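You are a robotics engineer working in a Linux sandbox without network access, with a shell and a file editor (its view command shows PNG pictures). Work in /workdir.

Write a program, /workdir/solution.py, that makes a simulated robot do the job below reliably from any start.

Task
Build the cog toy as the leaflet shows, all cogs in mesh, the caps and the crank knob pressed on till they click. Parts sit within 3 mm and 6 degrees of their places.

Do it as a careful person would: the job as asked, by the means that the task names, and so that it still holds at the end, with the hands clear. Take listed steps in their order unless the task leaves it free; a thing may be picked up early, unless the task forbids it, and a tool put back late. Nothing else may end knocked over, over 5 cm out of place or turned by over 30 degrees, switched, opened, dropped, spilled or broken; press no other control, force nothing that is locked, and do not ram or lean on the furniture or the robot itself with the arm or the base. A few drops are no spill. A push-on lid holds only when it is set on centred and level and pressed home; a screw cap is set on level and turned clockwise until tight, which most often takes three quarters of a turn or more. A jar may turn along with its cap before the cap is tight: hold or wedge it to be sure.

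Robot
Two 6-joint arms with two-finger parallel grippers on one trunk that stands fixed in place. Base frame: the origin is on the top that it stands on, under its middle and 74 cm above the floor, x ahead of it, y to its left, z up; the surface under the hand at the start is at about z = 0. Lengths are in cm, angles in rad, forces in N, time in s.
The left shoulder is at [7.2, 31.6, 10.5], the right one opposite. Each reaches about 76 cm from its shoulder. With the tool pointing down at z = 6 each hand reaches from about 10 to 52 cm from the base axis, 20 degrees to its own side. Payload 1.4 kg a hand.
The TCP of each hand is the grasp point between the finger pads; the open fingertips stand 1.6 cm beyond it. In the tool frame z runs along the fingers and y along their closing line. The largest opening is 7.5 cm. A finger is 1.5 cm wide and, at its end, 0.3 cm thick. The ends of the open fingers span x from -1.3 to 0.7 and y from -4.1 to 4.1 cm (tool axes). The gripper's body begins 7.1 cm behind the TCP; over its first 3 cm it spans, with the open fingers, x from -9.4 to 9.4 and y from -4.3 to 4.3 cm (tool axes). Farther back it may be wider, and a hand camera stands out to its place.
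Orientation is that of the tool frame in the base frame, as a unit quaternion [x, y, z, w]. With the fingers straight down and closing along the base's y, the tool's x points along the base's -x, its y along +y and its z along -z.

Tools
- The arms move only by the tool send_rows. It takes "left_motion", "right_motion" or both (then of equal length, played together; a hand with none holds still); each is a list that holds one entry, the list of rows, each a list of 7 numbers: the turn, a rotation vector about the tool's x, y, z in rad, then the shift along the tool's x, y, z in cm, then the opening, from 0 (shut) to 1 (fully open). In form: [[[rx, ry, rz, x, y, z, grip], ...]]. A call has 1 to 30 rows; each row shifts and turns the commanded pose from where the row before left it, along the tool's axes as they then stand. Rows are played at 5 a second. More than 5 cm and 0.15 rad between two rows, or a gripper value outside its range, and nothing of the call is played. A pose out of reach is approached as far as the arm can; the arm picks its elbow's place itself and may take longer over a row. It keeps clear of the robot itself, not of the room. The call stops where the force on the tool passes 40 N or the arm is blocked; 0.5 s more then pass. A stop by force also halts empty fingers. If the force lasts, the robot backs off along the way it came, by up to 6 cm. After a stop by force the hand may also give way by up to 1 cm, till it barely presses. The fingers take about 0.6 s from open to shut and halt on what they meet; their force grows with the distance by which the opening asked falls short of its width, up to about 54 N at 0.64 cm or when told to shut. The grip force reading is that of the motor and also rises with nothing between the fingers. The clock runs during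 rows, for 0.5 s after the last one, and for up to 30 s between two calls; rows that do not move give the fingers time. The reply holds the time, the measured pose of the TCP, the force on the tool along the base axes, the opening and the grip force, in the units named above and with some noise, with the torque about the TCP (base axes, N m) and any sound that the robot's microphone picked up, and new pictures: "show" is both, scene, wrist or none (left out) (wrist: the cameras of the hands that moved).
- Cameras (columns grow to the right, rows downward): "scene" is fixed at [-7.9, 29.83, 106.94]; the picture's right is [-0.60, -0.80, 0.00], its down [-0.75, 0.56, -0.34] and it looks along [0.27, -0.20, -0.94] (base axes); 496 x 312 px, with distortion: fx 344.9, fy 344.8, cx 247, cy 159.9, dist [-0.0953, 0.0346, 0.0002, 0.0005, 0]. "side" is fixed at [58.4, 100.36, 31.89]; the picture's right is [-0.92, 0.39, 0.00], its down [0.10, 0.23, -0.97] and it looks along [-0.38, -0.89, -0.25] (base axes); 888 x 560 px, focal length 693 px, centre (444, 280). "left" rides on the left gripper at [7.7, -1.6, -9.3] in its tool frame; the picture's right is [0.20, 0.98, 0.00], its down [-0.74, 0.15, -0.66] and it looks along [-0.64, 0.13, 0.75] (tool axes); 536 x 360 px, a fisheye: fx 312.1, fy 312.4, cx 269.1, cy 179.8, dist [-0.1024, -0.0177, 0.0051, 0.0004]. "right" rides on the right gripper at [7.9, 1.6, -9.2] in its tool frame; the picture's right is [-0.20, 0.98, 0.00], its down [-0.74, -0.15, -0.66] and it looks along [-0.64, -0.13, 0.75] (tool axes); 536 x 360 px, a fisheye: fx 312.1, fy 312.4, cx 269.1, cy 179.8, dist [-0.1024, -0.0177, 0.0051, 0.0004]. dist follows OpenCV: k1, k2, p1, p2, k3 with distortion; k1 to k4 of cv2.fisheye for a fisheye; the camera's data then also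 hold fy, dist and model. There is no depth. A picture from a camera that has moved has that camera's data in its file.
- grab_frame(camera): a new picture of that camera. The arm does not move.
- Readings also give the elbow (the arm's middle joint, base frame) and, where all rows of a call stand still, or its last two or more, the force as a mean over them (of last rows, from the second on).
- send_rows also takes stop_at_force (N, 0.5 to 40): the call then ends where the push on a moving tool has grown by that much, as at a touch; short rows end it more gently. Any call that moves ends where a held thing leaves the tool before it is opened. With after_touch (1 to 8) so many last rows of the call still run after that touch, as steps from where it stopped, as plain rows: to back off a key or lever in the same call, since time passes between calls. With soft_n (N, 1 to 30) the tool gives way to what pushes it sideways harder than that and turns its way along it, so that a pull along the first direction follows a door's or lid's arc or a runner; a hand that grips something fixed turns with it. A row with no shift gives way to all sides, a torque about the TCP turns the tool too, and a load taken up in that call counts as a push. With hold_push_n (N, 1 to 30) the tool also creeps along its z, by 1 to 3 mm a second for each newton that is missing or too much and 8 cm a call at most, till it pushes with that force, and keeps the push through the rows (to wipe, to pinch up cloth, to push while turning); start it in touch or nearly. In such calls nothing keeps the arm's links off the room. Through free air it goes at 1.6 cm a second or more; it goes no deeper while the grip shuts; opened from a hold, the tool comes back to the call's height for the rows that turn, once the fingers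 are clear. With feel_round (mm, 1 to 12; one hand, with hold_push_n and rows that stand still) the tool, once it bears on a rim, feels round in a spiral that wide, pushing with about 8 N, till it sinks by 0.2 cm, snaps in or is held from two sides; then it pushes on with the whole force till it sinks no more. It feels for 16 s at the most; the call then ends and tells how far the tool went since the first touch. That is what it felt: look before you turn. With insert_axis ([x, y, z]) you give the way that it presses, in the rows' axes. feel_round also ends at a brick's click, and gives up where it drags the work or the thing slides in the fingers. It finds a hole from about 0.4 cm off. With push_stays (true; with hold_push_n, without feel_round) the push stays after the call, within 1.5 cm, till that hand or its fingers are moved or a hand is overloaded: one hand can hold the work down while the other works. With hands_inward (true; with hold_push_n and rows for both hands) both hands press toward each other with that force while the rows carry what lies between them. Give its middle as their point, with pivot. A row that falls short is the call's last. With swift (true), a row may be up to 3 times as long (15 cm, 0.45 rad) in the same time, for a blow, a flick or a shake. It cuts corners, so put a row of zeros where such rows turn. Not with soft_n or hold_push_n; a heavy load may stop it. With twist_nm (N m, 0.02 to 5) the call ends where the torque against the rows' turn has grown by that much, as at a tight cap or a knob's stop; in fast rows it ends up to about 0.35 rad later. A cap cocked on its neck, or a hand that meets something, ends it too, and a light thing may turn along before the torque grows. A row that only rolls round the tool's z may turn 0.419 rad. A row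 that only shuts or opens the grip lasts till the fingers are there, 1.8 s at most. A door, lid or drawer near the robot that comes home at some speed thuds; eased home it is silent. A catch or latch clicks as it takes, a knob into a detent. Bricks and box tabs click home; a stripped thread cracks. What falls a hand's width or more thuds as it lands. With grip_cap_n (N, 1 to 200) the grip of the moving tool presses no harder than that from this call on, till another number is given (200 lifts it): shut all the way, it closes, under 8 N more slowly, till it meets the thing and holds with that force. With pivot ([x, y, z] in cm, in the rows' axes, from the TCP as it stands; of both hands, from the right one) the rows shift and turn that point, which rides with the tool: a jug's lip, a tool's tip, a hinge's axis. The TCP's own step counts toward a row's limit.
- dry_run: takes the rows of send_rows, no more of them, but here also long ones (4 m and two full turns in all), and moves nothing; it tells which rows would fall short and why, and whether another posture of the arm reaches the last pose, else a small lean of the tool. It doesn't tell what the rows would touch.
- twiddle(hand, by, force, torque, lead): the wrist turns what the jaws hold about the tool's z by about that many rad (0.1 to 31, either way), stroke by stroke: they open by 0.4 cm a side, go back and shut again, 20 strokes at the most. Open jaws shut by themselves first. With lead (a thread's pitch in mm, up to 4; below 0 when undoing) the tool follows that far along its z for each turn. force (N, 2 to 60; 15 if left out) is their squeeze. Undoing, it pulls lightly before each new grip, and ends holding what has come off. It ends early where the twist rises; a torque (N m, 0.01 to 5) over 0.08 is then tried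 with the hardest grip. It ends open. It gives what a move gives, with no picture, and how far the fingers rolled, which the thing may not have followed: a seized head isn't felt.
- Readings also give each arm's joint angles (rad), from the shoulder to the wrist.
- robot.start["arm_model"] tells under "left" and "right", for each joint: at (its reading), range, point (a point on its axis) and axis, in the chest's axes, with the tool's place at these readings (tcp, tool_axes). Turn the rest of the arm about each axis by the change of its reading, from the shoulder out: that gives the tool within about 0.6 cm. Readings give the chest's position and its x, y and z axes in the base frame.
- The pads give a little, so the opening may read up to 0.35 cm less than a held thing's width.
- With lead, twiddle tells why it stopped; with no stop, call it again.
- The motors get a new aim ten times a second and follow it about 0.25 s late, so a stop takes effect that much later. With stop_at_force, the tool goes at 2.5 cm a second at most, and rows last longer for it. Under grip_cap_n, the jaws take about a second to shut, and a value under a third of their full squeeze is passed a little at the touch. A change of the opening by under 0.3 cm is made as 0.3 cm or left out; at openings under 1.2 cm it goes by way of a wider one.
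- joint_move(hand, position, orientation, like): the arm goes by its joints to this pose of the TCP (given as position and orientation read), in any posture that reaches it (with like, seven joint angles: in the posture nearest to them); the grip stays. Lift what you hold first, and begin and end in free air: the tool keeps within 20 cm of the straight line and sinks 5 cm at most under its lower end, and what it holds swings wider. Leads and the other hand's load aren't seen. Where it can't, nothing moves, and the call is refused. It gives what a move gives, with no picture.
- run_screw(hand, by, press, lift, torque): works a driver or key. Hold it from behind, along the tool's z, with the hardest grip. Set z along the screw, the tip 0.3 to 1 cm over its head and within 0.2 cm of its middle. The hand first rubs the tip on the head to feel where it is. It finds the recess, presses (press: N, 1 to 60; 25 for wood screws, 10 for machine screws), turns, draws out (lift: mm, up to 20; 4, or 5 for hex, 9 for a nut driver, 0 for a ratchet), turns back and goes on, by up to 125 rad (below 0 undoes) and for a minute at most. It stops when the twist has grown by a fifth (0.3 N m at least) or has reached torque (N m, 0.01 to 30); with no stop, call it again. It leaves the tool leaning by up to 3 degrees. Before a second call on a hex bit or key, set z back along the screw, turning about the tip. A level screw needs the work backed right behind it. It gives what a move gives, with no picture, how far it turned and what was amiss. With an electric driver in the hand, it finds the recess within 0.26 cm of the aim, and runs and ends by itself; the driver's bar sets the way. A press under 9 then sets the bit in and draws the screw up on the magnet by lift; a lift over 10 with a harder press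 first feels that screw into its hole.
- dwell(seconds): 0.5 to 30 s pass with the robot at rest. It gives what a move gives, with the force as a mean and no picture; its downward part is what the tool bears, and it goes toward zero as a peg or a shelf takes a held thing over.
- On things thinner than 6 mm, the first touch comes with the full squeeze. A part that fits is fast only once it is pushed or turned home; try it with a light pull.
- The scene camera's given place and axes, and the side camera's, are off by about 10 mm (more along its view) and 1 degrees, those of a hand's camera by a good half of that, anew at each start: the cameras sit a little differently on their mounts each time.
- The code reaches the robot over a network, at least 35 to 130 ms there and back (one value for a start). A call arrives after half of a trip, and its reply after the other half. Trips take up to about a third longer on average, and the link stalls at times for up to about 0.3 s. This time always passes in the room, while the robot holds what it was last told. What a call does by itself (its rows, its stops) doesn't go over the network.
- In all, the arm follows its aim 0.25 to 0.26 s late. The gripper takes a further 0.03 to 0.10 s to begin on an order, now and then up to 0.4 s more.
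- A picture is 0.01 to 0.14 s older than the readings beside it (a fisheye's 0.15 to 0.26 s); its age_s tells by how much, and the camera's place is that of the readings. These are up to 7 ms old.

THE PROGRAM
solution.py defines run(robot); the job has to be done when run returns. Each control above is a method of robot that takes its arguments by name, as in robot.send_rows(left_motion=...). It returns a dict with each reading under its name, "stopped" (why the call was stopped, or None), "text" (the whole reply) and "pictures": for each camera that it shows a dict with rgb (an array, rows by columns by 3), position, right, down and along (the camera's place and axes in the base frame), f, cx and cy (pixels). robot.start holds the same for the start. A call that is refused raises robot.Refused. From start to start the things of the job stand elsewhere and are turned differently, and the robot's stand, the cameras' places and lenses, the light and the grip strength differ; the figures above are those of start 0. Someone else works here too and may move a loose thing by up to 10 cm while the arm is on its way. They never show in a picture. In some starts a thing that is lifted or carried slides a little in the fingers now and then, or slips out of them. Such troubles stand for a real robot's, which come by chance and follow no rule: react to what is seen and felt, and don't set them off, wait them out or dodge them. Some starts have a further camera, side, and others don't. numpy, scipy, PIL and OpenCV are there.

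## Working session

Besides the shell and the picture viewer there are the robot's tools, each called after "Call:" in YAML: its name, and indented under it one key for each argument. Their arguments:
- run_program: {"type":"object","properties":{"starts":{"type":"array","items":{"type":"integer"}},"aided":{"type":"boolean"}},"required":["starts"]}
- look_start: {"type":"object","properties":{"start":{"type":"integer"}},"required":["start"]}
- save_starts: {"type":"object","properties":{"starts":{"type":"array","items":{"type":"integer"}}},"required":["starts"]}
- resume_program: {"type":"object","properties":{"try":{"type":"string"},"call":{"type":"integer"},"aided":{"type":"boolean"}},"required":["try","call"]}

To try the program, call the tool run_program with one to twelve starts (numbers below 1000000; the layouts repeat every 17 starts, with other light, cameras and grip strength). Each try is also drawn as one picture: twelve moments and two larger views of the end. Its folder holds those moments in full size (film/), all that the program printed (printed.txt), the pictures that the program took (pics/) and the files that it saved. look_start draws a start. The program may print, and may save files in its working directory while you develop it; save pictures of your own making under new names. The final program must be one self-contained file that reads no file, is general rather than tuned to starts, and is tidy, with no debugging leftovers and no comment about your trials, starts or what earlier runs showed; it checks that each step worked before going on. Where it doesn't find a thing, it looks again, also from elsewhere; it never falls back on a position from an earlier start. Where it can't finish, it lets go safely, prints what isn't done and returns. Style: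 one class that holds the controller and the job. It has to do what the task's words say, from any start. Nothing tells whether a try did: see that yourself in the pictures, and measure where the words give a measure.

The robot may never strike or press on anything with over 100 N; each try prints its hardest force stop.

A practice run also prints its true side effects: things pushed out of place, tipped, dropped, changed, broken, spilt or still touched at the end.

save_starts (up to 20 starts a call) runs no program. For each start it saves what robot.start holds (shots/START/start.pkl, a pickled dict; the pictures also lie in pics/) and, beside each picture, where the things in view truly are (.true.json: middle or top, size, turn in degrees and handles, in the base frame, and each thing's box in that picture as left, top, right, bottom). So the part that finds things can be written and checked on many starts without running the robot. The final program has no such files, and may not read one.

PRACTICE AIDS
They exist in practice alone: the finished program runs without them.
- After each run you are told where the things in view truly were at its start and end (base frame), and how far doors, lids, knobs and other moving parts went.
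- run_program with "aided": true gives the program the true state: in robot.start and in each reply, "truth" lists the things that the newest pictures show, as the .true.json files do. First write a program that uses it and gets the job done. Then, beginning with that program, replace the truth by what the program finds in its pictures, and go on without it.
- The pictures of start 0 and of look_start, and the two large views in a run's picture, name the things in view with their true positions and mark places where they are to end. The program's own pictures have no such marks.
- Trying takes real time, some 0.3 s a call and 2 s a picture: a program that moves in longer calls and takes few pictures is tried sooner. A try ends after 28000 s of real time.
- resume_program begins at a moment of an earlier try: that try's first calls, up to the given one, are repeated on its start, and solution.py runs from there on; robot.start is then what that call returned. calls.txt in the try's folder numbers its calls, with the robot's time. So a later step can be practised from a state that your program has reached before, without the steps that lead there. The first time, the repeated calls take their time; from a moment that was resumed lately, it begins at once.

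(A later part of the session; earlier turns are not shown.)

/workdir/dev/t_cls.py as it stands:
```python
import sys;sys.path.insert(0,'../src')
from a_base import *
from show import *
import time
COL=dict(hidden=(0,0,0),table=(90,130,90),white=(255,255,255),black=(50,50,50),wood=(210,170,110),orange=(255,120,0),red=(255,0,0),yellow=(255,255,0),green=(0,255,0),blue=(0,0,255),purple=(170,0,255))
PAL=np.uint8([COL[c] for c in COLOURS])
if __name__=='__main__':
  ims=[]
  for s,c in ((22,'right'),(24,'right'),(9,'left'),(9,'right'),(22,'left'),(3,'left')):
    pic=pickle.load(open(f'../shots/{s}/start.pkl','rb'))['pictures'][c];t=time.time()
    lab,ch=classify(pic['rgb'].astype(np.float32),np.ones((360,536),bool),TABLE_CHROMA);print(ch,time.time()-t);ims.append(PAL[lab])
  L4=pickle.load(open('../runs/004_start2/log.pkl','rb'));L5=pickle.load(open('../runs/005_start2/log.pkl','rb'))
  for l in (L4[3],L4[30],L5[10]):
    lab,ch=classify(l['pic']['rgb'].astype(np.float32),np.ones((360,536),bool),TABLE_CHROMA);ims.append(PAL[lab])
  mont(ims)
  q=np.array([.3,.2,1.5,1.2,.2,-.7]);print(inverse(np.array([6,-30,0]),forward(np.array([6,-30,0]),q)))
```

```bash
cd /workdir; cat src/b_ctrl.py
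```

```text
def resting(kind, how, spot, yaw):
    """The pose of a part that rests 'upright', 'lying' or 'inverted' over a spot."""
    spec = KINDS[kind]
    lean, middle = {'upright': (0, spec.height / 2), 'lying': (np.pi / 2, spec.radius),
                    'inverted': (np.pi, spec.height / 2)}[how]
    return (pose(np.add(spot, (0, 0, middle))) @ about('z', yaw) @ about('y', lean)
            @ pose((0, 0, -spec.height / 2)))


def middle_of(part):
    return apply(part.pose, np.array([[0, 0, KINDS[part.kind].height / 2]]))[0]


def loose(shift, turn, lift=0., lean=0.):
    """The covariance of a thing that may have slid and turned on what it stands on."""
    return np.diag(np.square([shift, shift, lift, lean, lean, turn]))


class Trouble(Exception):
    """A step did not work out."""


class CogToy:
    """The controller of both arms and the job."""

    def __init__(self, robot):
        self.robot = robot
        self.hands = [self.new_hand(robot.start, name, index)
                      for index, name in enumerate(('left', 'right'))]
        self.stand = np.zeros(6)
        self.errors = np.array([ERROR_MEAN, ERROR_MEAN])
        self.sightings = []
        self.models = {kind: model(kind) for kind in KINDS}
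        self.parts = []
        self.board = None
        self.leaflet = None
        self.reply = None
        self.take_readings(robot.start)

    # ------------------------------------------------------------ readings and calibration

    @staticmethod
    def new_hand(start, name, index):
        arm, real = start['arm_model'][name], [0, 1, 3, 4, 5, 6]
        side = 1 if name == 'right' else -1
        signs, zero = np.array([side, 1, 1, 1, side, side]), np.array([0, 0, 0, 0, np.pi / 2, 0])
        limits = np.sort((np.array(arm['range'])[real].T - zero) * signs, 0)
        foot = np.add(arm['point'][0], start['chest position']) * (1, 1, 0)
        return Record(name=name, index=index, side=side, foot=foot, limits=limits,
                      convert=lambda joints: (np.array(joints)[real] - zero) * signs,
                      angles=None, play=np.zeros(6), grip=1., chroma=np.array(TABLE_CHROMA),
                      mount=None, tips=None, held=None)

    def take_readings(self, reply):
        self.reply = reply
        for hand in self.hands:
            angles = hand.convert(reply[hand.name + '_joint angles'])
            if hand.angles is not None:
                hand.play = (hand.play + (angles - hand.angles) / .003).clip(-1, 1)
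            turn = Rotation.from_quat(reply[hand.name + '_orientation']).as_rotvec()
            hand.angles, hand.reading = angles, pose(reply[hand.name + '_position'], turn)
            hand.opening = reply[hand.name + '_opening']
            hand.force = np.array(reply[hand.name + '_force'])

    def bend(self, index, torques, play):
        """How far the joints truly stand from their readings."""
        errors = self.errors[index]
        return errors[..., 0, :] + errors[..., 2, :] * torques + errors[..., 3, :] * play

    def true_pose(self, hand, angles, play=0):
        angles = angles + self.bend(hand.index, gravity_torques(angles), play)
        return pose(self.stand[:3], self.stand[3:]) @ forward(hand.foot, angles)

    def tool(self, hand):
        """Where the hand truly is."""
        rest = inv(forward(hand.foot, hand.angles)) @ hand.reading
        return self.true_pose(hand, hand.angles, hand.play) @ rest

    def angles_for(self, hand, tool, play=0):
        """The joint readings at which the hand truly has this pose."""
        true = angles = inverse(hand.foot, inv(pose(self.stand[:3], self.stand[3:])) @ tool)
        for _ in range(2 if tool.ndim == 2 else 1):
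            angles = true - self.bend(hand.index, gravity_torques(np.nan_to_num(angles)), play)
        return angles

    def camera_of(self, shot, change=np.zeros((3, 6))):
        """Where a hand camera truly was, if need be with stand, joints and mount changed."""
        stand, mount = self.stand + change[0], self.errors[shot.index, 1] + change[2]
        angles = shot.angles + self.bend(shot.index, shot.torques, shot.play) + change[1]
        return (pose(stand[:3], stand[3:]) @ forward(shot.foot, angles) @ shot.mount
                @ pose(mount[..., :3], mount[..., 3:]))

    def in_hand_pixels(self, hand, points, change=np.zeros(6)):
        mount = self.errors[hand.index, 1] + change
        return project(hand.lens, apply(inv(hand.mount @ pose(mount[:3], mount[3:])), points))

    def note(self, view, found, mark):
        """Keeps a fit as a sighting of a landmark."""
        covariance = found.covariance + view_noise(view, found.pose)
        self.sightings.append(Record(
            **vars(view.shot), seen=inv(view.camera) @ found.pose, offset=found.offset,
            whiten=np.linalg.cholesky(inv(covariance)).T, mark=mark))

    def calibrate(self, rounds=1):
        """Adjusts the arms' errors and the landmarks to all sightings and to the fingertips."""
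        marks = list({id(each.mark): each.mark for each in self.sightings}.values())
        spread = np.r_[STAND_SPREAD, ERROR_SPREAD.ravel(), ERROR_SPREAD.ravel(),
                       np.tile((20, 20, 1), len(marks))]
        for _ in range(rounds):
            normal, gradient = np.diag(spread ** -2.), np.zeros(len(spread))
            gradient[:54] = np.r_[self.stand, (self.errors - ERROR_MEAN).ravel()] / spread[:54] ** 2
            terms = [self.fingertip_terms(hand) for hand in self.hands if hand.tips is not None]
            for columns, rows, misfit in terms + self.sighting_terms(marks):
                normal[np.ix_(columns, columns)] += rows.T @ rows
                gradient[columns] += rows.T @ misfit
            step = -np.linalg.solve(normal, gradient)
            self.stand = self.stand + step[:6]
            self.errors = self.errors + step[6:54].reshape(2, 4, 6)
            for mark, (x, y, yaw) in zip(marks, step[54:].reshape(-1, 3)):
                mark.pose = moved(mark.pose, np.array([x, y, 0, 0, 0, yaw]))

    def fingertip_terms(self, hand):
        tips = finger_corners(FULL_OPENING)[:, 0, 0] + np.outer((1, -1), (0, .06, 0))
        misfit = np.array([(self.in_hand_pixels(hand, tips, change) - hand.tips).ravel() / .7
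                           for change in 1e-5 * np.eye(7)[:, 1:]])
        return 12 + 24 * hand.index + np.arange(6), (misfit[1:] - misfit[0]).T / 1e-5, misfit[0]

    def sighting_terms(self, marks):
        if not self.sightings:
            return []
        each = Record(**{key: np.array([getattr(one, key) for one in self.sightings])
                         for key in vars(self.sightings[0]) if key != 'mark'})
        places = np.array([one.mark.pose for one in self.sightings])
        gaps = np.stack([gap(places, self.camera_of(each, change.reshape(3, 6)) @ each.seen)
                         for change in 1e-5 * np.eye(19)[:, 1:]], -1)
        slopes = each.whiten @ (gaps[..., 1:] - gaps[..., :1]) / 1e-5
        misfit = (each.whiten @ (gaps[..., :1] - each.offset[..., None]))[..., 0]
        joints = slopes[..., 6:12]
        rows = np.concatenate([slopes, joints * each.torques[:, None], joints * each.play[:, None],
                               each.whiten[..., [0, 1, 5]]], -1)
        size = (misfit ** 2).sum(1)
        trust = (1 + size / max(8, 3 * np.median(size))) ** -.5
        first = {id(mark): 54 + 3 * number for number, mark in enumerate(marks)}
        return [(np.r_[:6, 6 + 24 * one.index + np.arange(24), first[id(one.mark)] + np.arange(3)],
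                 rows[i] * trust[i], misfit[i] * trust[i]) for i, one in enumerate(self.sightings)]

    # ------------------------------------------------------------ moving

    def play_rows(self, hand, readings, still=0, **options):
        """Takes the hand through these poses, as its readings would tell them."""
        poses = np.concatenate([hand.reading[None], np.reshape(readings, (-1, 4, 4))])
        steps = gap(inv(poses[:-1]) @ poses[1:], np.eye(4))
        steps = np.vstack([np.roll(steps, 3, 1), np.zeros((still, 6))])
        rows = [[*map(float, step), float(hand.grip)] for step in steps]
        batches = np.array_split(np.arange(len(rows)), -(-len(rows) // 30))
        for batch in batches:
            show = options.get('show', 'none') if batch is batches[-1] else 'none'
            self.take_readings(self.robot.send_rows(
                **{hand.name + '_motion': [[rows[i] for i in batch]], **options, 'show': show}))
            if self.reply['stopped']:
                break
        return self.reply['stopped']

    def joint_path(self, hand, stops):
        """Joint angles from where the hand is through these stops, a row apart."""
        path = [hand.angles]
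        for stop in stops:
            poses = forward(hand.foot, np.linspace(path[-1], stop, 9))
            steps = gap(poses[1:], poses[:-1])
            rows = 8 * max(norm(steps[:, :3], axis=1).max() / 4, norm(steps[:, 3:], axis=1).max() / .13)
            path += list(np.linspace(path[-1], stop, int(rows) + 2)[1:])
        return np.array(path[1:])

    def stance(self, hand, bearing, reach=20., height=14., tilt=5., roll=0.):
        """A pose told from the arm's foot; bearing and roll in degrees toward the other arm."""
        return (pose(hand.foot) @ about('z', hand.side * bearing * DEG) @ pose((reach, 0, height))
                @ about('y', -tilt * DEG) @ about('z', hand.side * roll * DEG) @ about('y', np.pi))

    def heights(self, without=None):
        """A map of how high the things on the table stand, each a little wider than it is."""
        ground = np.zeros(MAP_SIZE, np.float32)

        def block(outline, top):
            patch = cv2.fillPoly(np.zeros(MAP_SIZE, np.uint8),
                                 [np.int32((outline[:, :2] - MAP_CORNER) / CELL + .5)], 1)
            np.maximum(ground, top, out=ground, where=patch > 0)

        def post(spot, radius, top):
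            block(circle(radius + .55, 16) + spot[:2], top)

        post(np.zeros(2), 6, 60)
        for hand in self.hands:
            post(hand.foot, 5, 16)
            block(hand.foot[:2] + np.array([(-1, -1), (-1, 1), (1, 1), (1, -1)]) * (3.8, 10.4), .6)
        if self.leaflet is not None:
            cells = np.dstack(np.indices(MAP_SIZE)[::-1]) * CELL + MAP_CORNER - self.leaflet[:2, 3]
            behind, along = np.moveaxis(cells @ self.leaflet[:2, :2], 2, 0)
            slope = ((behind + .8) / np.tan(LEAFLET.lean)).clip(0, 29)
            ground += np.where(behind > LEAFLET.wall, 80,
                               slope * (np.abs(along) < LEAFLET.width / 2 + 1.5))
        if self.board:
            rim = board_outline() + .4 * np.sign(board_outline())
            block(apply(self.board.pose, np.c_[rim, 0 * rim[:, 0]]), BOARD.height)
            for top in apply(self.board.pose, AXLES):
                post(top, AXLE_RADIUS, top[2])
        for part in self.parts:
            spec, middle = KINDS[part.kind], middle_of(part)
            if part.kind == 'red cog':
                pin = apply(part.pose, np.array([(PIN.offset, 0, DISC + PIN.height)]))[0]
                post(pin, PIN.radius, pin[2])
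            if part is without:
                continue
            if spec.teeth and part.how == 'upright':
                post(middle, spec.radius, part.pose[2, 3] + DISC)
                post(middle, spec.width / 2, part.pose[2, 3] + spec.height)
            elif part.how == 'lying':
                for end in apply(part.pose, np.outer((.1, .5, .9), (0, 0, spec.height))):
                    post(end, spec.radius, end[2] + spec.radius)
            else:
                post(middle, spec.radius, middle[2] + spec.height / 2)
        return ground

    def room(self, hand, angles, ground, opening, load=None):
        """The least height to spare under the hand, and under what it carries, at these readings."""
        points = hand_points(opening)
        if load is not None:
            spec = KINDS[load.kind]
            rims = [(x, y, z) for x, y in np.vstack([circle(spec.radius, 12), circle(spec.radius / 2, 6)])
                    for z in (0, spec.height)]
            points = np.vstack([points, np.c_[apply(load.in_hand, np.array(rims)), np.zeros(len(rims))]])
        angles = angles + self.bend(hand.index, gravity_torques(angles), 0)
        stand = pose(self.stand[:3], self.stand[3:])
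        frames = [stand @ frame for frame in joint_frames(hand.foot, angles)]
        spots = apply(frames[-1], points[:, :3]) - points[:, 3:] * (0, 0, 1)
        spots = np.concatenate([spots, wrist_points(frames)], -2)
        return (spots[..., 2] - lookup(ground, (spots[..., :2] - MAP_CORNER) / CELL)).min(-1)

    @staticmethod
    def leeway(hand, angles):
        """How far the tightest joint is from its limit."""
        return np.nan_to_num(np.minimum(angles - hand.limits[0], hand.limits[1] - angles).min(-1),
                             nan=-1)

    def overhead(self, hand, angles):
        """Joint angles straight above these, high enough to cross the table."""
        tool = self.true_pose(hand, angles)
        rise = max(0., TRANSIT + 3.2 - tool[2, 3])
        outward = np.array([np.cos(angles[0]), np.sin(angles[0]), 0])
        steps = np.array([(*(-pull * outward[:2]), rise, *(lean * np.cross(outward, (0, 0, 1))))
                          for pull in (0, 2, 4, 7) for lean in np.arange(0, 41, 5) * DEG])
        options = self.angles_for(hand, moved(tool, steps))
        fine = self.leeway(hand, options) > 3 * DEG
        return options[fine.argmax()] if fine.any() else angles

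    def travel(self, hand, goal, tucked=False, **options):
        """Goes to a pose by the shortest of a few ways that keeps clear of all things."""
        there = self.angles_for(hand, goal)
        if self.leeway(hand, there) < 0:
            raise Trouble('a pose is out of reach')
        up, down = (self.overhead(hand, angles) for angles in (hand.angles, there))
        folded = self.angles_for(hand, self.stance(hand, 0))
        tucks = [np.r_[angles[0], folded[1:5], angles[5]] for angles in (up, down)]
        ways = [[there], [up, there], [down, there], [up, down, there], [up, tucks[0], there],
                [up, *tucks, down, there]][4 * tucked:]
        ground = self.heights(without=hand.held)
        paths = [self.joint_path(hand, way) for way in ways]
        spare = np.array([self.room(hand, np.linspace([hand.angles, *path[:-1]], path, 4)[1:], ground,
                                    max(hand.opening, hand.grip * FULL_OPENING), hand.held).min()
                          for path in paths])
        path = paths[np.argmax(spare >= min(spare.max() - .15, 1.2))]
        self.log('travel', hand.name, goal[:3, 3], spare)  #dbg
        if self.play_rows(hand, forward(hand.foot, path), **options):
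            raise Trouble(self.reply['stopped'])

    def glide(self, hand, goal, stride=1., **options):
        """Goes to a pose along a straight line."""
        here = self.tool(hand)
< truncated lines 280-323 >
...hand.angles)) @ camera)
        if hand.mount is None:
            hand.mount = inv(hand.reading) @ camera
            hand.lens = {key: picture[key] for key in ('f', 'fy', 'cx', 'cy', 'dist', 'model')}
        return Record(hand=hand, shot=shot, lens=hand.lens, opening=hand.opening,
                      rgb=np.float32(picture['rgb']), camera=self.camera_of(shot))

    def develop(self, view):
        """Masks the fingers and the picture's dark corners, and names the colours."""
        hand, (rows, columns) = view.hand, view.rgb.shape[:2]
        y, x = np.indices((rows, columns))
        rim = np.hypot(x - view.lens['cx'], y - view.lens['cy']) > .45 * columns
        hidden = np.uint8(rim & (view.rgb.max(2) < 20))
        pieces = [np.linspace(*finger[level:level + 2], 4).reshape(-1, 3)
                  for finger in finger_corners(view.opening) for level in range(3)]
        pieces += [np.array([(x, y + dy, z) for x, z in ((.9, -5.6), (-9, -5), (.9, -8))
                             for dy in (0, 1.5)]) for y in np.arange(-6, 5, 1.5)]
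        for piece in pieces:
            outline = cv2.convexHull(np.int32(self.in_hand_pixels(hand, piece)))
            cv2.fillConvexPoly(hidden, outline, 1)
        hidden[[0, -1]] = hidden[:, [0, -1]] = 1
        view.clear = cv2.dilate(hidden, np.ones((7, 7), np.uint8)) == 0
        view.labels, hand.chroma = classify(view.rgb, view.clear, hand.chroma)
        view.camera = self.camera_of(view.shot)
        return view

    def find_fingertips(self, hand, views):
        """The open fingers are what stays dark while all else goes by."""
        light = np.percentile([view.rgb.mean(2) for view in views], 70, axis=0).astype(np.float32)
        light = cv2.resize(light, None, fx=4, fy=4, interpolation=cv2.INTER_CUBIC)
        tips = []
        for finger in finger_corners(FULL_OPENING):
            tip, knee = self.in_hand_pixels(hand, finger[:2, :2].mean(1))
            corner = np.int32(4 * (tip - (55, 55))).clip(0)
            window = light[corner[1]:corner[1] + 520, corner[0]:corner[0] + 440]
            dark = np.uint8(window < np.percentile(window, (2, 70)).mean())
            _, pieces, stats, _ = cv2.connectedComponentsWithStats(dark)
            points = np.argwhere(pieces == 1 + stats[1:, cv2.CC_STAT_AREA].argmax())[:, ::-1]
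            outward = points @ unit(tip - knee)
            tips.append((points[outward > outward.max() - 4].mean(0) + corner - 1.5) / 4
                        + .5 * unit(tip - knee))
        hand.tips = np.array(tips)

    @staticmethod
    def from_above(views, height, *colours):
        """A map, in half centimetres from (0, -80), of how often a spot showed these colours."""
        y, x = np.mgrid[-80:80:.5, 0:90:.5]
        spots = np.dstack([x, y, np.full(x.shape, height)])
        votes, looks = 0., .2
        for view in views:
            pixels = pixels_of(view, spots)
            weight = lookup(view.clear, pixels) * (40 / norm(spots - view.camera[:3, 3], axis=2)) ** 2
            votes, looks = votes + weight * lookup(shows(view, *colours), pixels), looks + weight
        return votes / looks

    def rough_board(self, views):
        """The board, but for a half turn, as the best rectangle of wood with table round it."""
        def pattern(x, y):
            out = np.maximum(np.abs(x) - BOARD.length / 2, np.abs(y) - BOARD.width / 2)
            return out < 0, (out > 0) & (out < 3)
        layers = [self.from_above(views, 1.5, colour) for colour in ('wood', 'table')]
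        score, column, row, yaw = best_rectangle(layers, .5, pattern, np.arange(0, 180, 4) * DEG)
        if score < 1.05:
            raise Trouble('the board is not in sight')
        return pose((column / 2, row / 2 - 80, 0), (0, 0, yaw))

    def find_leaflet(self, views):
        """The leaflet's foot is a stretch of paper with table before it and at both ends."""
        def pattern(x, y):
            beside = np.abs(y) - LEAFLET.width / 2
            return ((x > 0) & (x < 2) & (beside < 0), (x < 0) & (x > -2) & (beside < 0),
                    (np.abs(x) < 1.5) & (beside > 0) & (beside < 3))
        table = self.from_above(views, 0, 'table')
        layers = [self.from_above(views, 0, 'white'), table, table / 2]
        score, column, row, yaw = best_rectangle(layers, .5, pattern, np.arange(-70, 71, 2) * DEG)
        self.leaflet = pose((column / 2, row / 2 - 80, 0), (0, 0, yaw)) if score > 1.6 else None
        return score

    def board_model(self):
        """The board with its axles and what has been put on them."""
        shape = [solid(board_outline(), 0, BOARD.height, levels=1)]
        for x, y, top in AXLES:
            shape.append(solid(circle(AXLE_RADIUS, 16), BOARD.height, top, (x, y), chamfer=.15,
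                               levels=7))
        return shape

    def fit_board(self, view, guess, covariance, coarse=(), fine=(2.5, 1.5, 1.2), others=()):
        return fit(view, self.board.shape[:None if fine else 1], guess, covariance, coarse, fine,
                   ~shows(view, 'table') * (1 - .5 * ~shows(view, 'wood')), others)

    def settle_on_board(self, views):
        """Calibrates the arms on the board, starting from its rough place."""
        self.board = Record(pose=self.rough_board(views), shape=self.board_model())
        inner = np.c_[board_outline() * .8, np.full(len(board_outline()), BOARD.height)]
        cover = [lookup(shows(view, 'wood'), pixels_of(view, apply(self.board.pose, inner))).mean()
                 for view in views]
        views = [views[i] for i in np.argsort(cover)[::-1] if cover[i] > .12]
        for widths, slack in (((45, 30, 20, 12, 8, 5, 3), 20), ((20, 12, 8, 5, 3), 8)):
            earlier, self.sightings = self.sightings, []
            for view in views:
                view.camera = self.camera_of(view.shot)
                found = self.fit_board(view, self.board.pose, loose(slack / 10, slack / 200)
                                       + view_noise(view, self.board.pose, slack), widths, ())
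                if found and found.support > .7 and found.count > 30:
                    self.note(view, found, self.board)
                    if not earlier:
                        self.calibrate(2)
            self.calibrate(4)
        turns = [self.board.pose, self.board.pose @ about('z', np.pi)]
        for view in views:
            view.camera = self.camera_of(view.shot)
        fits = [[self.fit_board(view, guess, view_noise(view, guess, 4), (6, 3)) for view in views]
                for guess in turns]
        better = np.argmax([sum(found.support for found in row if found) for row in fits])
        self.board.pose, self.sightings = turns[better], []
        for view, found in zip(views, fits[better]):
            if found and found.support > .5 and found.count > 40:
                self.note(view, found, self.board)
        if len(self.sightings) < 2:
            raise Trouble('the board could not be measured')
        self.calibrate(4)

    def fit_part(self, view, kind, guess, shift, turn, coarse=(5, 3), others=()):
        noise = loose(shift, turn) + view_noise(view, guess, 1.5)
        return fit(view, self.models[kind], guess, noise, coarse,
                   region=shows(view, KINDS[kind].colour), others=others)

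    def blobs(self, view, kind):
        """The spots where a patch of a part's colour and size lies by itself."""
        spec, eye = KINDS[kind], view.camera[:3, 3]
        patch = cv2.morphologyEx(np.uint8(shows(view, spec.colour)), cv2.MORPH_OPEN,
                                 cv2.getStructuringElement(cv2.MORPH_CROSS, (3, 3)))
        for outline in cv2.findContours(patch, cv2.RETR_EXTERNAL, cv2.CHAIN_APPROX_NONE)[0]:
            hull = cv2.convexHull(outline)
            size = cv2.moments(hull)
            if size['m00'] < 25:
                continue
            inside = view.labels[cv2.fillConvexPoly(0 * patch, hull, 1) > 0]
            if (inside == COLOURS.index(spec.colour)).mean() < (.8 if kind == 'knob' else .45):
                continue
            centre = np.array([size['m10'], size['m01']]) / size['m00']
            ray = view.camera[:3, :3] @ unproject(view.lens, centre)
            if ray[2] > -.3:
                continue
            run = (spec.height / 2 if spec.radius < 2 and kind != 'knob' else .8) - eye[2]
            spot = (eye + ray * run / ray[2]) * (1, 1, 0)
            around = outline[:, 0] + 5 * unit(outline[:, 0] - centre)
            area = size['m00'] * (norm(spot - eye) / view.lens['f']) ** 2
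            thick = min(spec.height, 2.5) if not spec.teeth else DISC
            expected = (np.pi * spec.radius ** 2 * -ray[2]
                        + 2 * spec.radius * thick * np.sqrt(1 - ray[2] ** 2))
            on_foot = any((np.abs(spot - hand.foot)[:2] < (4, 10.5)).all() for hand in self.hands)
            if (.35 < area / expected < 2.6 and not on_foot and lookup(view.clear, around).mean() > .85
                    and lookup(shows(view, 'table'), around).mean() > .6):
                yield spot

    def identify(self, view, kind, spot):
        """How a part rests at this spot: the best of the ways it could."""
        teeth = KINDS[kind].teeth
        if teeth:
            ways = [('upright', yaw) for yaw in np.arange(3) * 2 * np.pi / 3 / teeth]
        elif kind == 'knob':
            ways = [('lying', yaw) for yaw in np.arange(8) * np.pi / 4]
        else:
            ways = [('upright', 0)]
        fits = []
        for how, yaw in ways:
            found = self.fit_part(view, kind, resting(kind, how, spot, yaw), .6,
                                  .4 if how == 'lying' else .1 * bool(teeth))
            if found:
                found.how = how
                fits.append(found)
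        return max(fits, key=lambda found: found.support, default=None)

    @staticmethod
    def bore_vote(view, kind, frame):
        """Above zero where the end that faces the camera is open or closed as this pose has it."""
        spec = KINDS[kind]
        toward = apply(inv(frame), view.camera[None, :3, 3])[0] - (0, 0, spec.height / 2)
        end = spec.height * (toward[2] > 0)
        rings = [pixels_of(view, apply(frame, np.c_[circle(radius, 12), np.full(12, end)]))
                 for radius in (.12, .68)]
        facing = abs(unit(toward)[2]) - .25
        if kind not in ('cap', 'knob') or facing < 0 or not lookup(view.clear, rings[0]).all():
            return 0.
        centre, rim = (np.median(lookup(view.rgb[..., 0], ring)) for ring in rings)
        return np.clip((.78 - centre / rim) * 5, -1, 1) * (-1 if end else 1) * facing * 20 / norm(toward)

    def take_sighting(self, view, part, found):
        """Notes a fit of a loose part; the part is turned end for end if its bore says so."""
        spec = KINDS[part.kind]
        period = 2 * np.pi / (spec.teeth or 2)
        turn = heading(found.pose) - heading(part.pose)
        if spec.teeth or part.how == 'lying':
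            middle = pose(middle_of(Record(kind=part.kind, pose=found.pose)))
            if abs(wrap(turn, period) - turn) > 1e-6 and part.how == 'lying':
                found.offset = None
            found.pose = middle @ about('z', wrap(turn, period) - turn) @ inv(middle) @ found.pose
        part.looks += found.support
        part.votes += self.bore_vote(view, part.kind, found.pose)
        if part.votes < 0:
            flip = pose((0, 0, spec.height)) @ about('x' if part.how == 'lying' else 'y', np.pi)
            part.how = {'upright': 'inverted', 'inverted': 'upright'}.get(part.how, part.how)
            flip = flip @ about('z', np.pi * (part.how == 'lying')) @ about('z', np.pi * (part.how == 'lying'))
            part.pose, found.pose, part.votes = part.pose @ flip, found.pose @ flip, -part.votes
        if part.kind == 'red cog':
            self.find_pin(view, part, found)
        if part.how == 'upright':
            self.note(view, found, part.mark)

    def find_pin(self, view, part, found):
        """Turns the red cog's pose by whole teeth so that its pin is where the picture has it."""
        turns = about('z', np.arange(16) * np.pi / 8)
        top = np.c_[circle(.15, 6) + (PIN.offset, 0), np.full(6, DISC + PIN.height - .15)]
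        pixels = pixels_of(view, apply(found.pose @ turns, top))
        pale = np.log((lookup(view.rgb[..., 1], pixels) + 4) / (lookup(view.rgb[..., 0], pixels) + 4)).mean(1)
        clear = lookup(view.clear, pixels).all(1)
        if clear.sum() > 5:
            part.pin += clear * (pale - np.median(pale[clear]) - .15)
        best = part.pin.argmax()
        part.pin = np.roll(part.pin, -best)
        part.pose, found.pose = part.pose @ turns[best], found.pose @ turns[best]

    def new_part(self, kind, how, frame):
        part = Record(kind=kind, how=how, pose=frame, looks=0., votes=0., pin=np.zeros(16), axle=None,
                      mark=None)
        self.put_at(part, frame)
        self.parts.append(part)
        return part

    @staticmethod
    def put_at(part, frame):
        part.pose = frame
        level = resting(part.kind, part.how, middle_of(part) * (1, 1, 0), heading(frame))
        part.mark = Record(pose=level)

    def register(self, view):
        """Adds what a view shows to the list of loose parts, and to the calibration."""
        view.camera = self.camera_of(view.shot)
        for kind in KINDS:
            for spot in self.blobs(view, kind):
                found = self.identify(view, kind, spot)
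                if not found or found.support < .68 or found.share < .7:
                    continue
                middle = middle_of(Record(kind=kind, pose=found.pose))
                same = [part for part in self.parts if part.kind == kind
                        and norm(middle_of(part) - middle) < 1.9]
                self.take_sighting(view, same[0] if same else self.new_part(kind, found.how, found.pose), found)

    def survey(self):
        """Looks over the whole table with both hands, calibrates and lists the things."""
        views = []
        for hand in self.hands:
            own = []
            for stance in SURVEY:
                self.travel(hand, self.stance(hand, *stance), not own, still=2, show='wrist')
                own.append(self.snapshot(hand))
            self.park(hand)
            self.find_fingertips(hand, own)
            views += own
        self.calibrate(3)
        views = [self.develop(view) for view in views]
        self.settle_on_board(views)
        for view in views:
            self.register(view)
        self.calibrate(3)
        for view in views:
            view.camera = self.camera_of(view.shot)
        self.find_leaflet(views)
        for part in self.parts:
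            if part.how == 'upright':
                part.pose = part.mark.pose @ about('z', heading(part.pose) - heading(part.mark.pose))
        self.log('survey', [(p.kind, p.how, middle_of(p)[:2], round(p.looks, 1), round(float(p.votes), 1)) for p in self.parts])  #dbg
        return views
```

```bash
cd /workdir; cat src/c_job.py src/z_dev.py src/m_exp.py src/m_survey.py; cat dev/replay.py
```

```text
    # ------------------------------------------------------------ planning

    @staticmethod
    def grasps(part, tilts):
        """Tool poses that would hold a part where it rests, with their tilts and widths."""
        spec, lying = KINDS[part.kind], part.how == 'lying'
        count = 2 if lying else PINION.teeth if part.kind == 'yellow cog' else 24
        yaw, tilt = (each.ravel() for each in np.meshgrid(
            heading(part.pose) + np.arange(count) * 2 * np.pi / count, np.multiply(tilts, DEG)))
        tip = FINGER[0] - PAD
        drop = (np.outer(np.cos(tilt), tip[:, 2]) + np.outer(np.sin(tilt), tip[:, 0])).max(1)
        foot = middle_of(part) - (0, 0, spec.radius if lying else spec.height / 2)
        tools = (raised(pose(foot), drop + (.15 if lying else spec.tips)) @ about('z', yaw)
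                 @ about('y', np.pi - tilt) @ pose(-PAD))
        return tools, tilt

    def effort(self, hand, tools, rise, ground, opening):
        """How awkward it is to come down to these poses from so far above; infinite if impossible."""
        cost = np.full(len(tools), np.inf)
        low = self.angles_for(hand, tools)
        which = np.flatnonzero(self.leeway(hand, low) > 2.5 * DEG)
        if len(which):
            low, high = low[which], self.angles_for(hand, raised(tools[which], rise))
            leeway = np.minimum(self.leeway(hand, low), self.leeway(hand, high))
            room = self.room(hand, low, ground, opening)
            wide = self.room(hand, low, ground, opening + 1.5)
            value = 2 * np.exp(-leeway / (4 * DEG)) + .1 * low[:, 5] ** 2 + low[:, 4] ** 2 + .5 * (wide < -.1)
            cost[which] = np.where((leeway > 2.5 * DEG) & (room > -.1), value, np.inf)
        return cost

    def plan(self, part, goals, rise, tilts, hands=None):
        """The least awkward way for one hand to pick a part and bring it to one of these poses."""
        ground, opening = self.heights(without=part), KINDS[part.kind].width + 2
        tools, tilt = self.grasps(part, tilts)
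        best = None
        for hand in hands or self.hands:
            picking = self.effort(hand, tools, 3.5, ground, opening) + (tilt / (18 * DEG)) ** 2
            which = np.argsort(picking)[:np.isfinite(picking).sum()]
            if not len(which):
                continue
            holds = inv(part.pose) @ tools[which]
            placing = self.effort(hand, (goals[:, None] @ holds).reshape(-1, 4, 4), rise, ground, opening - 1)
            total = placing.reshape(len(goals), -1) + picking[which]
            goal, hold = np.unravel_index(total.argmin(), total.shape)
            if total.min() < (best.cost if best else np.inf):
                best = Record(cost=total.min(), hand=hand, hold=holds[hold], goal=goals[goal],
                              tilt=tilt[which[hold]])
        return best

    def look(self, hand):
        return self.develop(self.snapshot(hand))

    # ------------------------------------------------------------ handling

    def pick(self, part, plan):
        hand, spec = plan.hand, KINDS[part.kind]
        self.park(self.hands[1 - hand.index])
        hand.grip = min(1., (spec.width + 2) / FULL_OPENING)
        self.travel(hand, raised(part.pose @ plan.hold, 3.5), still=2, show='wrist')
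        view = self.look(hand)
        found = self.fit_part(view, part.kind, part.pose, .4, .15 * (bool(spec.teeth) or part.how == 'lying'), (10, 6, 3))
        if not found or found.support < .6:
            raise Trouble('the part is not where it was')
        self.log('hover', found.support, gap(found.pose, part.pose), np.sqrt(np.diag(found.spread))[:3])  #dbg
        self.take_sighting(view, part, found)
        self.calibrate()
        part.pose = self.camera_of(view.shot) @ inv(view.camera) @ found.pose
        self.log('  recal', gap(part.pose, found.pose)[:3], 'z', part.pose[2, 3])  #dbg
        goal = part.pose @ plan.hold
        self.glide(hand, raised(goal, 1))
        self.glide(hand, raised(goal, .4))
        self.glide(hand, goal)
        self.settle(hand, goal, .08, 3)
        self.set_grip(hand, 0)
        self.log('gripped', hand.opening, self.reply[hand.name + '_grasp_force'], hand.force)  #dbg
        if not -.45 < hand.opening - spec.width < .3:
            raise Trouble('the fingers missed')
        part.in_hand = inv(self.tool(hand)) @ part.pose
        part.in_hand[1, 3] = 0
        hand.held = part
        self.glide(hand, raised(self.tool(hand), 3.2))

    def measure_held(self, view, part):
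        tool = self.tool(view.hand)
        guess = tool @ part.in_hand
        axes = np.kron(np.eye(2), tool[:3, :3])
        spread = np.array([.15, .04, .08, .01, .02, .04 if KINDS[part.kind].teeth else 0])
        found = fit(view, self.models[part.kind], guess, axes * spread ** 2 @ axes.T, (6, 3),
                    region=shows(view, KINDS[part.kind].colour))
        self.log('held', found.support, found.count, gap(found.pose, guess) @ axes, np.sqrt(np.diag(axes.T @ found.spread @ axes)))  #dbg
        return inv(tool) @ found.pose

    def put_on(self, part, plan, axle, height):
        hand, spec, top = plan.hand, KINDS[part.kind], AXLES[axle, 2]
        goal = inv(self.board.pose) @ plan.goal
        board, in_hand = self.board.pose, part.in_hand

        def tool_at(z):
            return raised(board @ goal, z - goal[2, 3]) @ inv(in_hand)

        self.travel(hand, tool_at(top + 1.3), still=2, show='wrist')
        for z in (.7, .3):
            view = self.look(hand)
            in_hand = self.measure_held(view, part)
            others = [(self.models[part.kind], self.tool(hand) @ in_hand)]
            found = self.fit_board(view, self.board.pose, loose(.15, .01) + view_noise(view, board, 2), (6, 3), others=others)
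            self.log('board', found.support, found.count, gap(found.pose, board), np.sqrt(np.diag(found.spread)))  #dbg
            board = found.pose
            self.glide(hand, tool_at(top + z))
            self.settle(hand, tool_at(top + z))
        stopped = self.glide(hand, tool_at(top - .4), .2, stop_at_force=12)
        self.look(hand)
        if not stopped:
            end = max(height + .3, top - spec.height - .5) if not spec.teeth else height + .2
            if part.kind == 'cap':
                end = height - .3
            self.glide(hand, tool_at(end), .4, stop_at_force=35 if part.kind == 'cap' else 15)
        self.look(hand)
        self.set_grip(hand, spec.width + 1)
        hand.held = None
        part.pose, part.axle = self.board.pose @ goal, axle
        self.glide(hand, tool_at(top + 1.3))
        self.look(hand)


import pickle as _pickle, time as _time, traceback as _tb
np.set_printoptions(precision=2, suppress=True, linewidth=200)


class Recorder:
    def __init__(self, robot):
        self._robot, self.Refused, self.start = robot, robot.Refused, robot.start
        self._file = open('replies.pkl', 'wb')
        self.calls = 0
        self._dump('start', {}, robot.start)

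    def _dump(self, name, args, reply):
        if isinstance(reply, dict):
            reply = dict(reply)
            reply['pictures'] = {k: {**p, 'rgb': cv2.imencode('.png', p['rgb'], [cv2.IMWRITE_PNG_COMPRESSION, 1])[1]}
                                 for k, p in (reply.get('pictures') or {}).items()}
        _pickle.dump((name, args, reply), self._file)
        self._file.flush()

    def __getattr__(self, name):
        def call(**args):
            self.calls += 1
            try:
                reply = getattr(self._robot, name)(**args)
            except self.Refused as error:
                self._dump(name, args, str(error))
                raise
            self._dump(name, args, reply)
            return reply
        return call


LOG = open('log.txt', 'w')


def run(robot):
    job = CogToy(Recorder(robot))
    job.survey()
    done = set()
    for kind, axle, height in STEPS:
        if kind not in ('short spacer', 'tall spacer', 'green cog', 'cap', 'red cog'):
            continue
        if kind == 'cap' and axle not in (2, 0):
            continue
        goals = job.board.pose @ pose((*AXLES[axle, :2], max(height, AXLES[axle, 2] - KINDS[kind].height - .5) if 'spacer' in kind else height)) @ about('z', np.arange(24) * np.pi / 12)
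        plans = [(job.plan(p, goals, AXLES[axle, 2] + 1.3 - goals[0, 2, 3], (0, 10, 20, 30)), p) for p in job.parts if p.kind == kind and p.axle is None]
        plans = [(a, p) for a, p in plans if a]
        job.log('=====', kind, axle, [(a.hand.name, round(a.cost, 1), a.tilt / DEG) for a, p in plans])
        if plans:
            plan, part = min(plans, key=lambda x: x[0].cost)
            try:
                job.pick(part, plan)
                job.put_on(part, plan, axle, height)
            except Trouble as e:
                job.log('TROUBLE', e)
                job.set_grip(plan.hand, 5)
                plan.hand.held = None
                job.glide(plan.hand, raised(job.tool(plan.hand), 3))
    for hand in job.hands:
        job.park(hand)


def run(robot):
    job = CogToy(Recorder(robot))
    for hand in job.hands:
        for stance in SURVEY:
            job.travel(hand, job.stance(hand, *stance), still=2, show='wrist')
            if job.reply['stopped'] or 'reach' in job.reply['text']:
                print(stance, job.reply['stopped'], [k for k in job.reply if 'reach' in k])
        job.travel(hand, job.stance(hand, -45))
import pickle,cv2,glob,sys,json
import numpy as np
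np.set_printoptions(precision=2,suppress=True,linewidth=200)
class End(BaseException):pass
class Refused(Exception):pass
def folder(run): return glob.glob(f'/workdir/runs/*{run}')[-1]
def entries(run):
    f=open(folder(run)+'/replies.pkl','rb')
    while True:
        try: name,args,r=pickle.load(f)
        except EOFError: return
        yield name,args,r
def decode(r):
    if isinstance(r,dict):
        for p in r['pictures'].values(): p['rgb']=cv2.imdecode(p['rgb'],1)
    return r
class Replay:
    Refused=Refused
    def __init__(s,run,stop=10**9):
        s.it=entries(run);s.start=decode(next(s.it)[2]);s.calls=0;s.stop=stop
    def __getattr__(s,name):
        def call(**a):
            if s.calls>=s.stop: raise End
            try:n,args,r=next(s.it)
            except StopIteration: raise End
            s.calls+=1
            if n!=name: print('DIVERGED at',s.calls,n,name);raise End
            if isinstance(r,str): raise Refused(r)
            return decode(r)
        return call
def source(): return ''.join(open(f).read() for f in ['/workdir/src/a_base.py','/workdir/src/b_ctrl.py']+sorted(glob.glob('/workdir/src/c_*.py')))
def load(g):
    g['LOG']=open('/tmp/log.txt','w')
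    open('/tmp/joined.py','w').write(source());exec(compile(source(),'/tmp/joined.py','exec'),g)
def truth(start):
    T={}
    for f in glob.glob(f'/workdir/shots/{start%17}/pics/*.true.json'):
        for t in json.load(open(f))['things']: T[t['name'],tuple(t['centre'])]=t
    return list(T.values())
```

```bash
cd /workdir; sed -n 274,330p src/b_ctrl.py; ls runs; ls runs/*008*; cat dev/t_sur.py dev/show.py dev/t_x.py
```

```text
        if self.play_rows(hand, forward(hand.foot, path), **options):
            raise Trouble(self.reply['stopped'])

    def glide(self, hand, goal, stride=1., **options):
        """Goes to a pose along a straight line."""
        here = self.tool(hand)
        step = gap(goal, here)
        count = int(max(norm(step[:3]) / stride, norm(step[3:]) / .1)) + 1
        poses = moved(here, np.outer(np.arange(1, count + 1) / count, step))
        angles = np.array([self.angles_for(hand, each, hand.play) for each in poses])
        if self.leeway(hand, angles).min() < 0:
            raise Trouble('a pose is out of reach')
        stopped = self.play_rows(hand, forward(hand.foot, angles), **options)
        miss = gap(self.tool(hand), goal)  #dbg
        self.log('  glide', step[:3], 'miss', miss[:3], miss[3:] / DEG, 'F', hand.force, 'op', hand.opening, stopped or '', [k + str(v) for k, v in self.reply.items() if not k.startswith(('left_', 'right_', 'chest', 'right joints', 'left joints')) and k not in ('text', 'pictures', 'time', 'stopped', 'truth')] or '')  #dbg
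        return stopped

    def settle(self, hand, goal, within=.04, tries=6):
        """Works against the joints' friction until the readings agree with a pose."""
        for _ in range(tries):
            miss = gap(self.tool(hand), goal)
            if norm(miss * (1, 1, .4, 2, 2, 2)) < within:
                break
            if self.glide(hand, goal):
                raise Trouble(self.reply['stopped'])

    def set_grip(self, hand, opening, **options):
        hand.grip = float(np.clip(opening / FULL_OPENING, 0, 1))
        self.play_rows(hand, [], **{'still': 1, **options})

    def park(self, hand):
        goal = self.stance(hand, -45, 19)
        if norm(gap(goal, self.tool(hand))[:3]) > 4:
            self.travel(hand, goal)

    def log(self, *words):  #dbg
        print(self.robot.calls, *words, file=LOG, flush=True)  #dbg

    # ------------------------------------------------------------ looking

    def snapshot(self, hand):
        """A view from the hand's camera, with the hand at rest."""
        if hand.name not in (self.reply.get('pictures') or {}):
            self.play_rows(hand, [], still=1, show='wrist')
        picture = self.reply['pictures'][hand.name]
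        axes = np.array([picture['right'], picture['down'], picture['along']], float).T
        camera = pose(picture['position'], Rotation.from_matrix(axes).as_rotvec())
        shot = Record(index=hand.index, foot=hand.foot, angles=hand.angles, play=hand.play,
                      torques=gravity_torques(hand.angles),
                      mount=inv(forward(hand.foot, hand.angles)) @ camera)
        if hand.mount is None:
            hand.mount = inv(hand.reading) @ camera
            hand.lens = {key: picture[key] for key in ('f', 'fy', 'cx', 'cy', 'dist', 'model')}
        return Record(hand=hand, shot=shot, lens=hand.lens, opening=hand.opening,
                      rgb=np.float32(picture['rgb']), camera=self.camera_of(shot))

    def develop(self, view):
002_start2
003_start2
004_start2
005_start2
007_start22
007_start24
007_start6
007_start9
008_start9
calls.txt
film
film.png
log.txt
pics
printed.txt
replies.pkl
solution.py
from replay import *
from show import *
import time
load(globals())
def report(job,start,verbose=True):
    T=truth(start);name=lambda t:t['name'].replace('axle ','').replace('crank ','')
    b=[t for t in T if t['name']=='cog board'][0]
    A=[(middle_of(p)[:2],t['centre'][:2]) for p in job.parts for t in T if name(t)==p.kind and norm(middle_of(p)[:2]-t['centre'][:2])<3.5 and p.looks>1]
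    P,Q=np.array(A).transpose(1,0,2);zp=(P-P.mean(0))@[1,1j];zq=(Q-Q.mean(0))@[1,1j];k=(zp*zq.conj()).sum()/(abs(zq)**2).sum();print('scale',round(abs(k),4),end=' ');k/=abs(k)
    for t in T:
        z=(np.array(t['centre'][:2])-Q.mean(0))@[1,1j]*k+P.mean(0)@[1,1j];t['centre']=np.array([z.real,z.imag]);t['yaw']+=np.angle(k)/DEG
    errs=[]
    print('board err',job.board.pose[:2,3]-b['centre'][:2],round(np.degrees(wrap(heading(job.board.pose)-b['yaw']*DEG)),1),'n',sum(s.mark is job.board for s in job.sightings),'of',len(job.sightings),'leaf',None if job.leaflet is None else (job.leaflet[:2,3],round(heading(job.leaflet)/DEG)))
    print(' stand',job.stand[:3],job.stand[3:]/DEG)
    for h in job.hands:e=job.errors[h.index];print(' ',e[0]/DEG,e[1,:3],e[1,3:]/DEG,e[2]/DEG,e[3]/DEG,job.fingertip_terms(h)[2]*.7)
    z=[(m**2).sum() for c,r,m in job.sighting_terms([s.mark for s in job.sightings])];print(' chi2',np.percentile(z,[25,50,75,95]))
    for p in job.parts:
        c=middle_of(p);d=[(norm(c[:2]-t['centre'][:2]),i) for i,t in enumerate(T) if name(t)==p.kind]
        e=c[:2]-T[min(d)[1]]['centre'][:2] if d else None
        if e is not None and norm(e)<1:errs.append(norm(e))
        if verbose or e is None or norm(e)>1:print('  ',p.kind,p.how,c[:2],e,round(p.looks,1),round(float(p.votes),2))
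    print(' missing',[(name(t),t['centre']) for t in T if t['name']!='cog board' and not any(p.kind==name(t) and norm(middle_of(p)[:2]-t['centre'][:2])<1 for p in job.parts)],len(job.parts),'err',np.median(errs).round(2),np.max(errs).round(2))
if __name__=='__main__':
  ims=[]
  for run in sys.argv[1:]:
    job=CogToy(Replay(run));job.park=lambda h:job.play_rows(h,[],1);t=time.time();views=job.survey();print(run,round(time.time()-t,1),'s',job.find_leaflet(views))
    report(job,int(run.split('start')[1]),len(sys.argv)==2)
    im=np.dstack([job.from_above(views,0,'wood'),job.from_above(views,0,'table'),job.from_above(views,0,'white')]);im=cv2.resize(np.uint8(im*255),None,fx=2,fy=2)
    if job.leaflet is not None:
        P=apply(job.leaflet,np.array([[0,-18,0],[0,18,0],[16,18,0],[16,-18,0.]]));cv2.polylines(im,[np.int32((P[:,:2]+(0,80))*4)],True,(255,255,255))
    ims.append(im)
  mont(ims,4)
import numpy as np,cv2,pickle,sys
def mont(ims,cols=3,out='/workdir/v/a.png',sc=1):
    h=max(i.shape[0] for i in ims);w=max(i.shape[1] for i in ims)
    rows=-(-len(ims)//cols);M=np.zeros((rows*h,cols*w,3),np.uint8)
    for k,i in enumerate(ims):M[k//cols*h:k//cols*h+i.shape[0],k%cols*w:k%cols*w+i.shape[1]]=i
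    if sc!=1:M=cv2.resize(M,None,fx=sc,fy=sc,interpolation=cv2.INTER_CUBIC if sc>1 else cv2.INTER_AREA)
    cv2.imwrite(out,M[...,::-1])
from t_sur import *
from t_cls import PAL
def crop(v,p,r=40,sc=4,lab=False,found=None):
    u=pixels_of(v,np.array([p]))[0];M=np.float32([[sc,0,(r-u[0])*sc],[0,sc,(r-u[1])*sc]])
    im=cv2.warpAffine(PAL[v.labels] if lab else np.uint8(255*(v.rgb/255)**.8),M,(2*r*sc,2*r*sc),flags=cv2.INTER_NEAREST if lab else cv2.INTER_CUBIC)
    for f in ([found] if isinstance(found,Record) else found or []):
        for q,a in zip(f.pixels,f.agree):cv2.circle(im,tuple(np.int32((q@M[:,:2].T+M[:,2])*8)),8,(0,255,255) if a>.5 else (255,0,0),-1,cv2.LINE_AA,3)
    return im
if __name__=='__main__':
  job=CogToy(Replay('007_start24'));views=job.survey();ims=[]
  p=np.array([13.75,17.13,1.2])
  for v in views:
    if lookup(v.clear,pixels_of(v,p[None]))[0] and len(ims)<6:ims+=[crop(v,p,30),crop(v,p,30,lab=True)]
  for run in('007_start24','007_start9','007_start22'):
    job=CogToy(Replay(run));views=job.survey();k=max([p for p in job.parts if p.kind=='knob'],key=lambda p:len(p.looks));p=middle_of(k)
    V=sorted([v for v in views if lookup(v.clear,pixels_of(v,p[None]))[0]],key=lambda v:norm(v.camera[:3,3]-p))[:3]
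    for v in V:ims+=[crop(v,p,40,3),crop(v,p,40,3,found=job.identify(v,'knob',p*(1,1,0)))]
  mont(ims,6)
```

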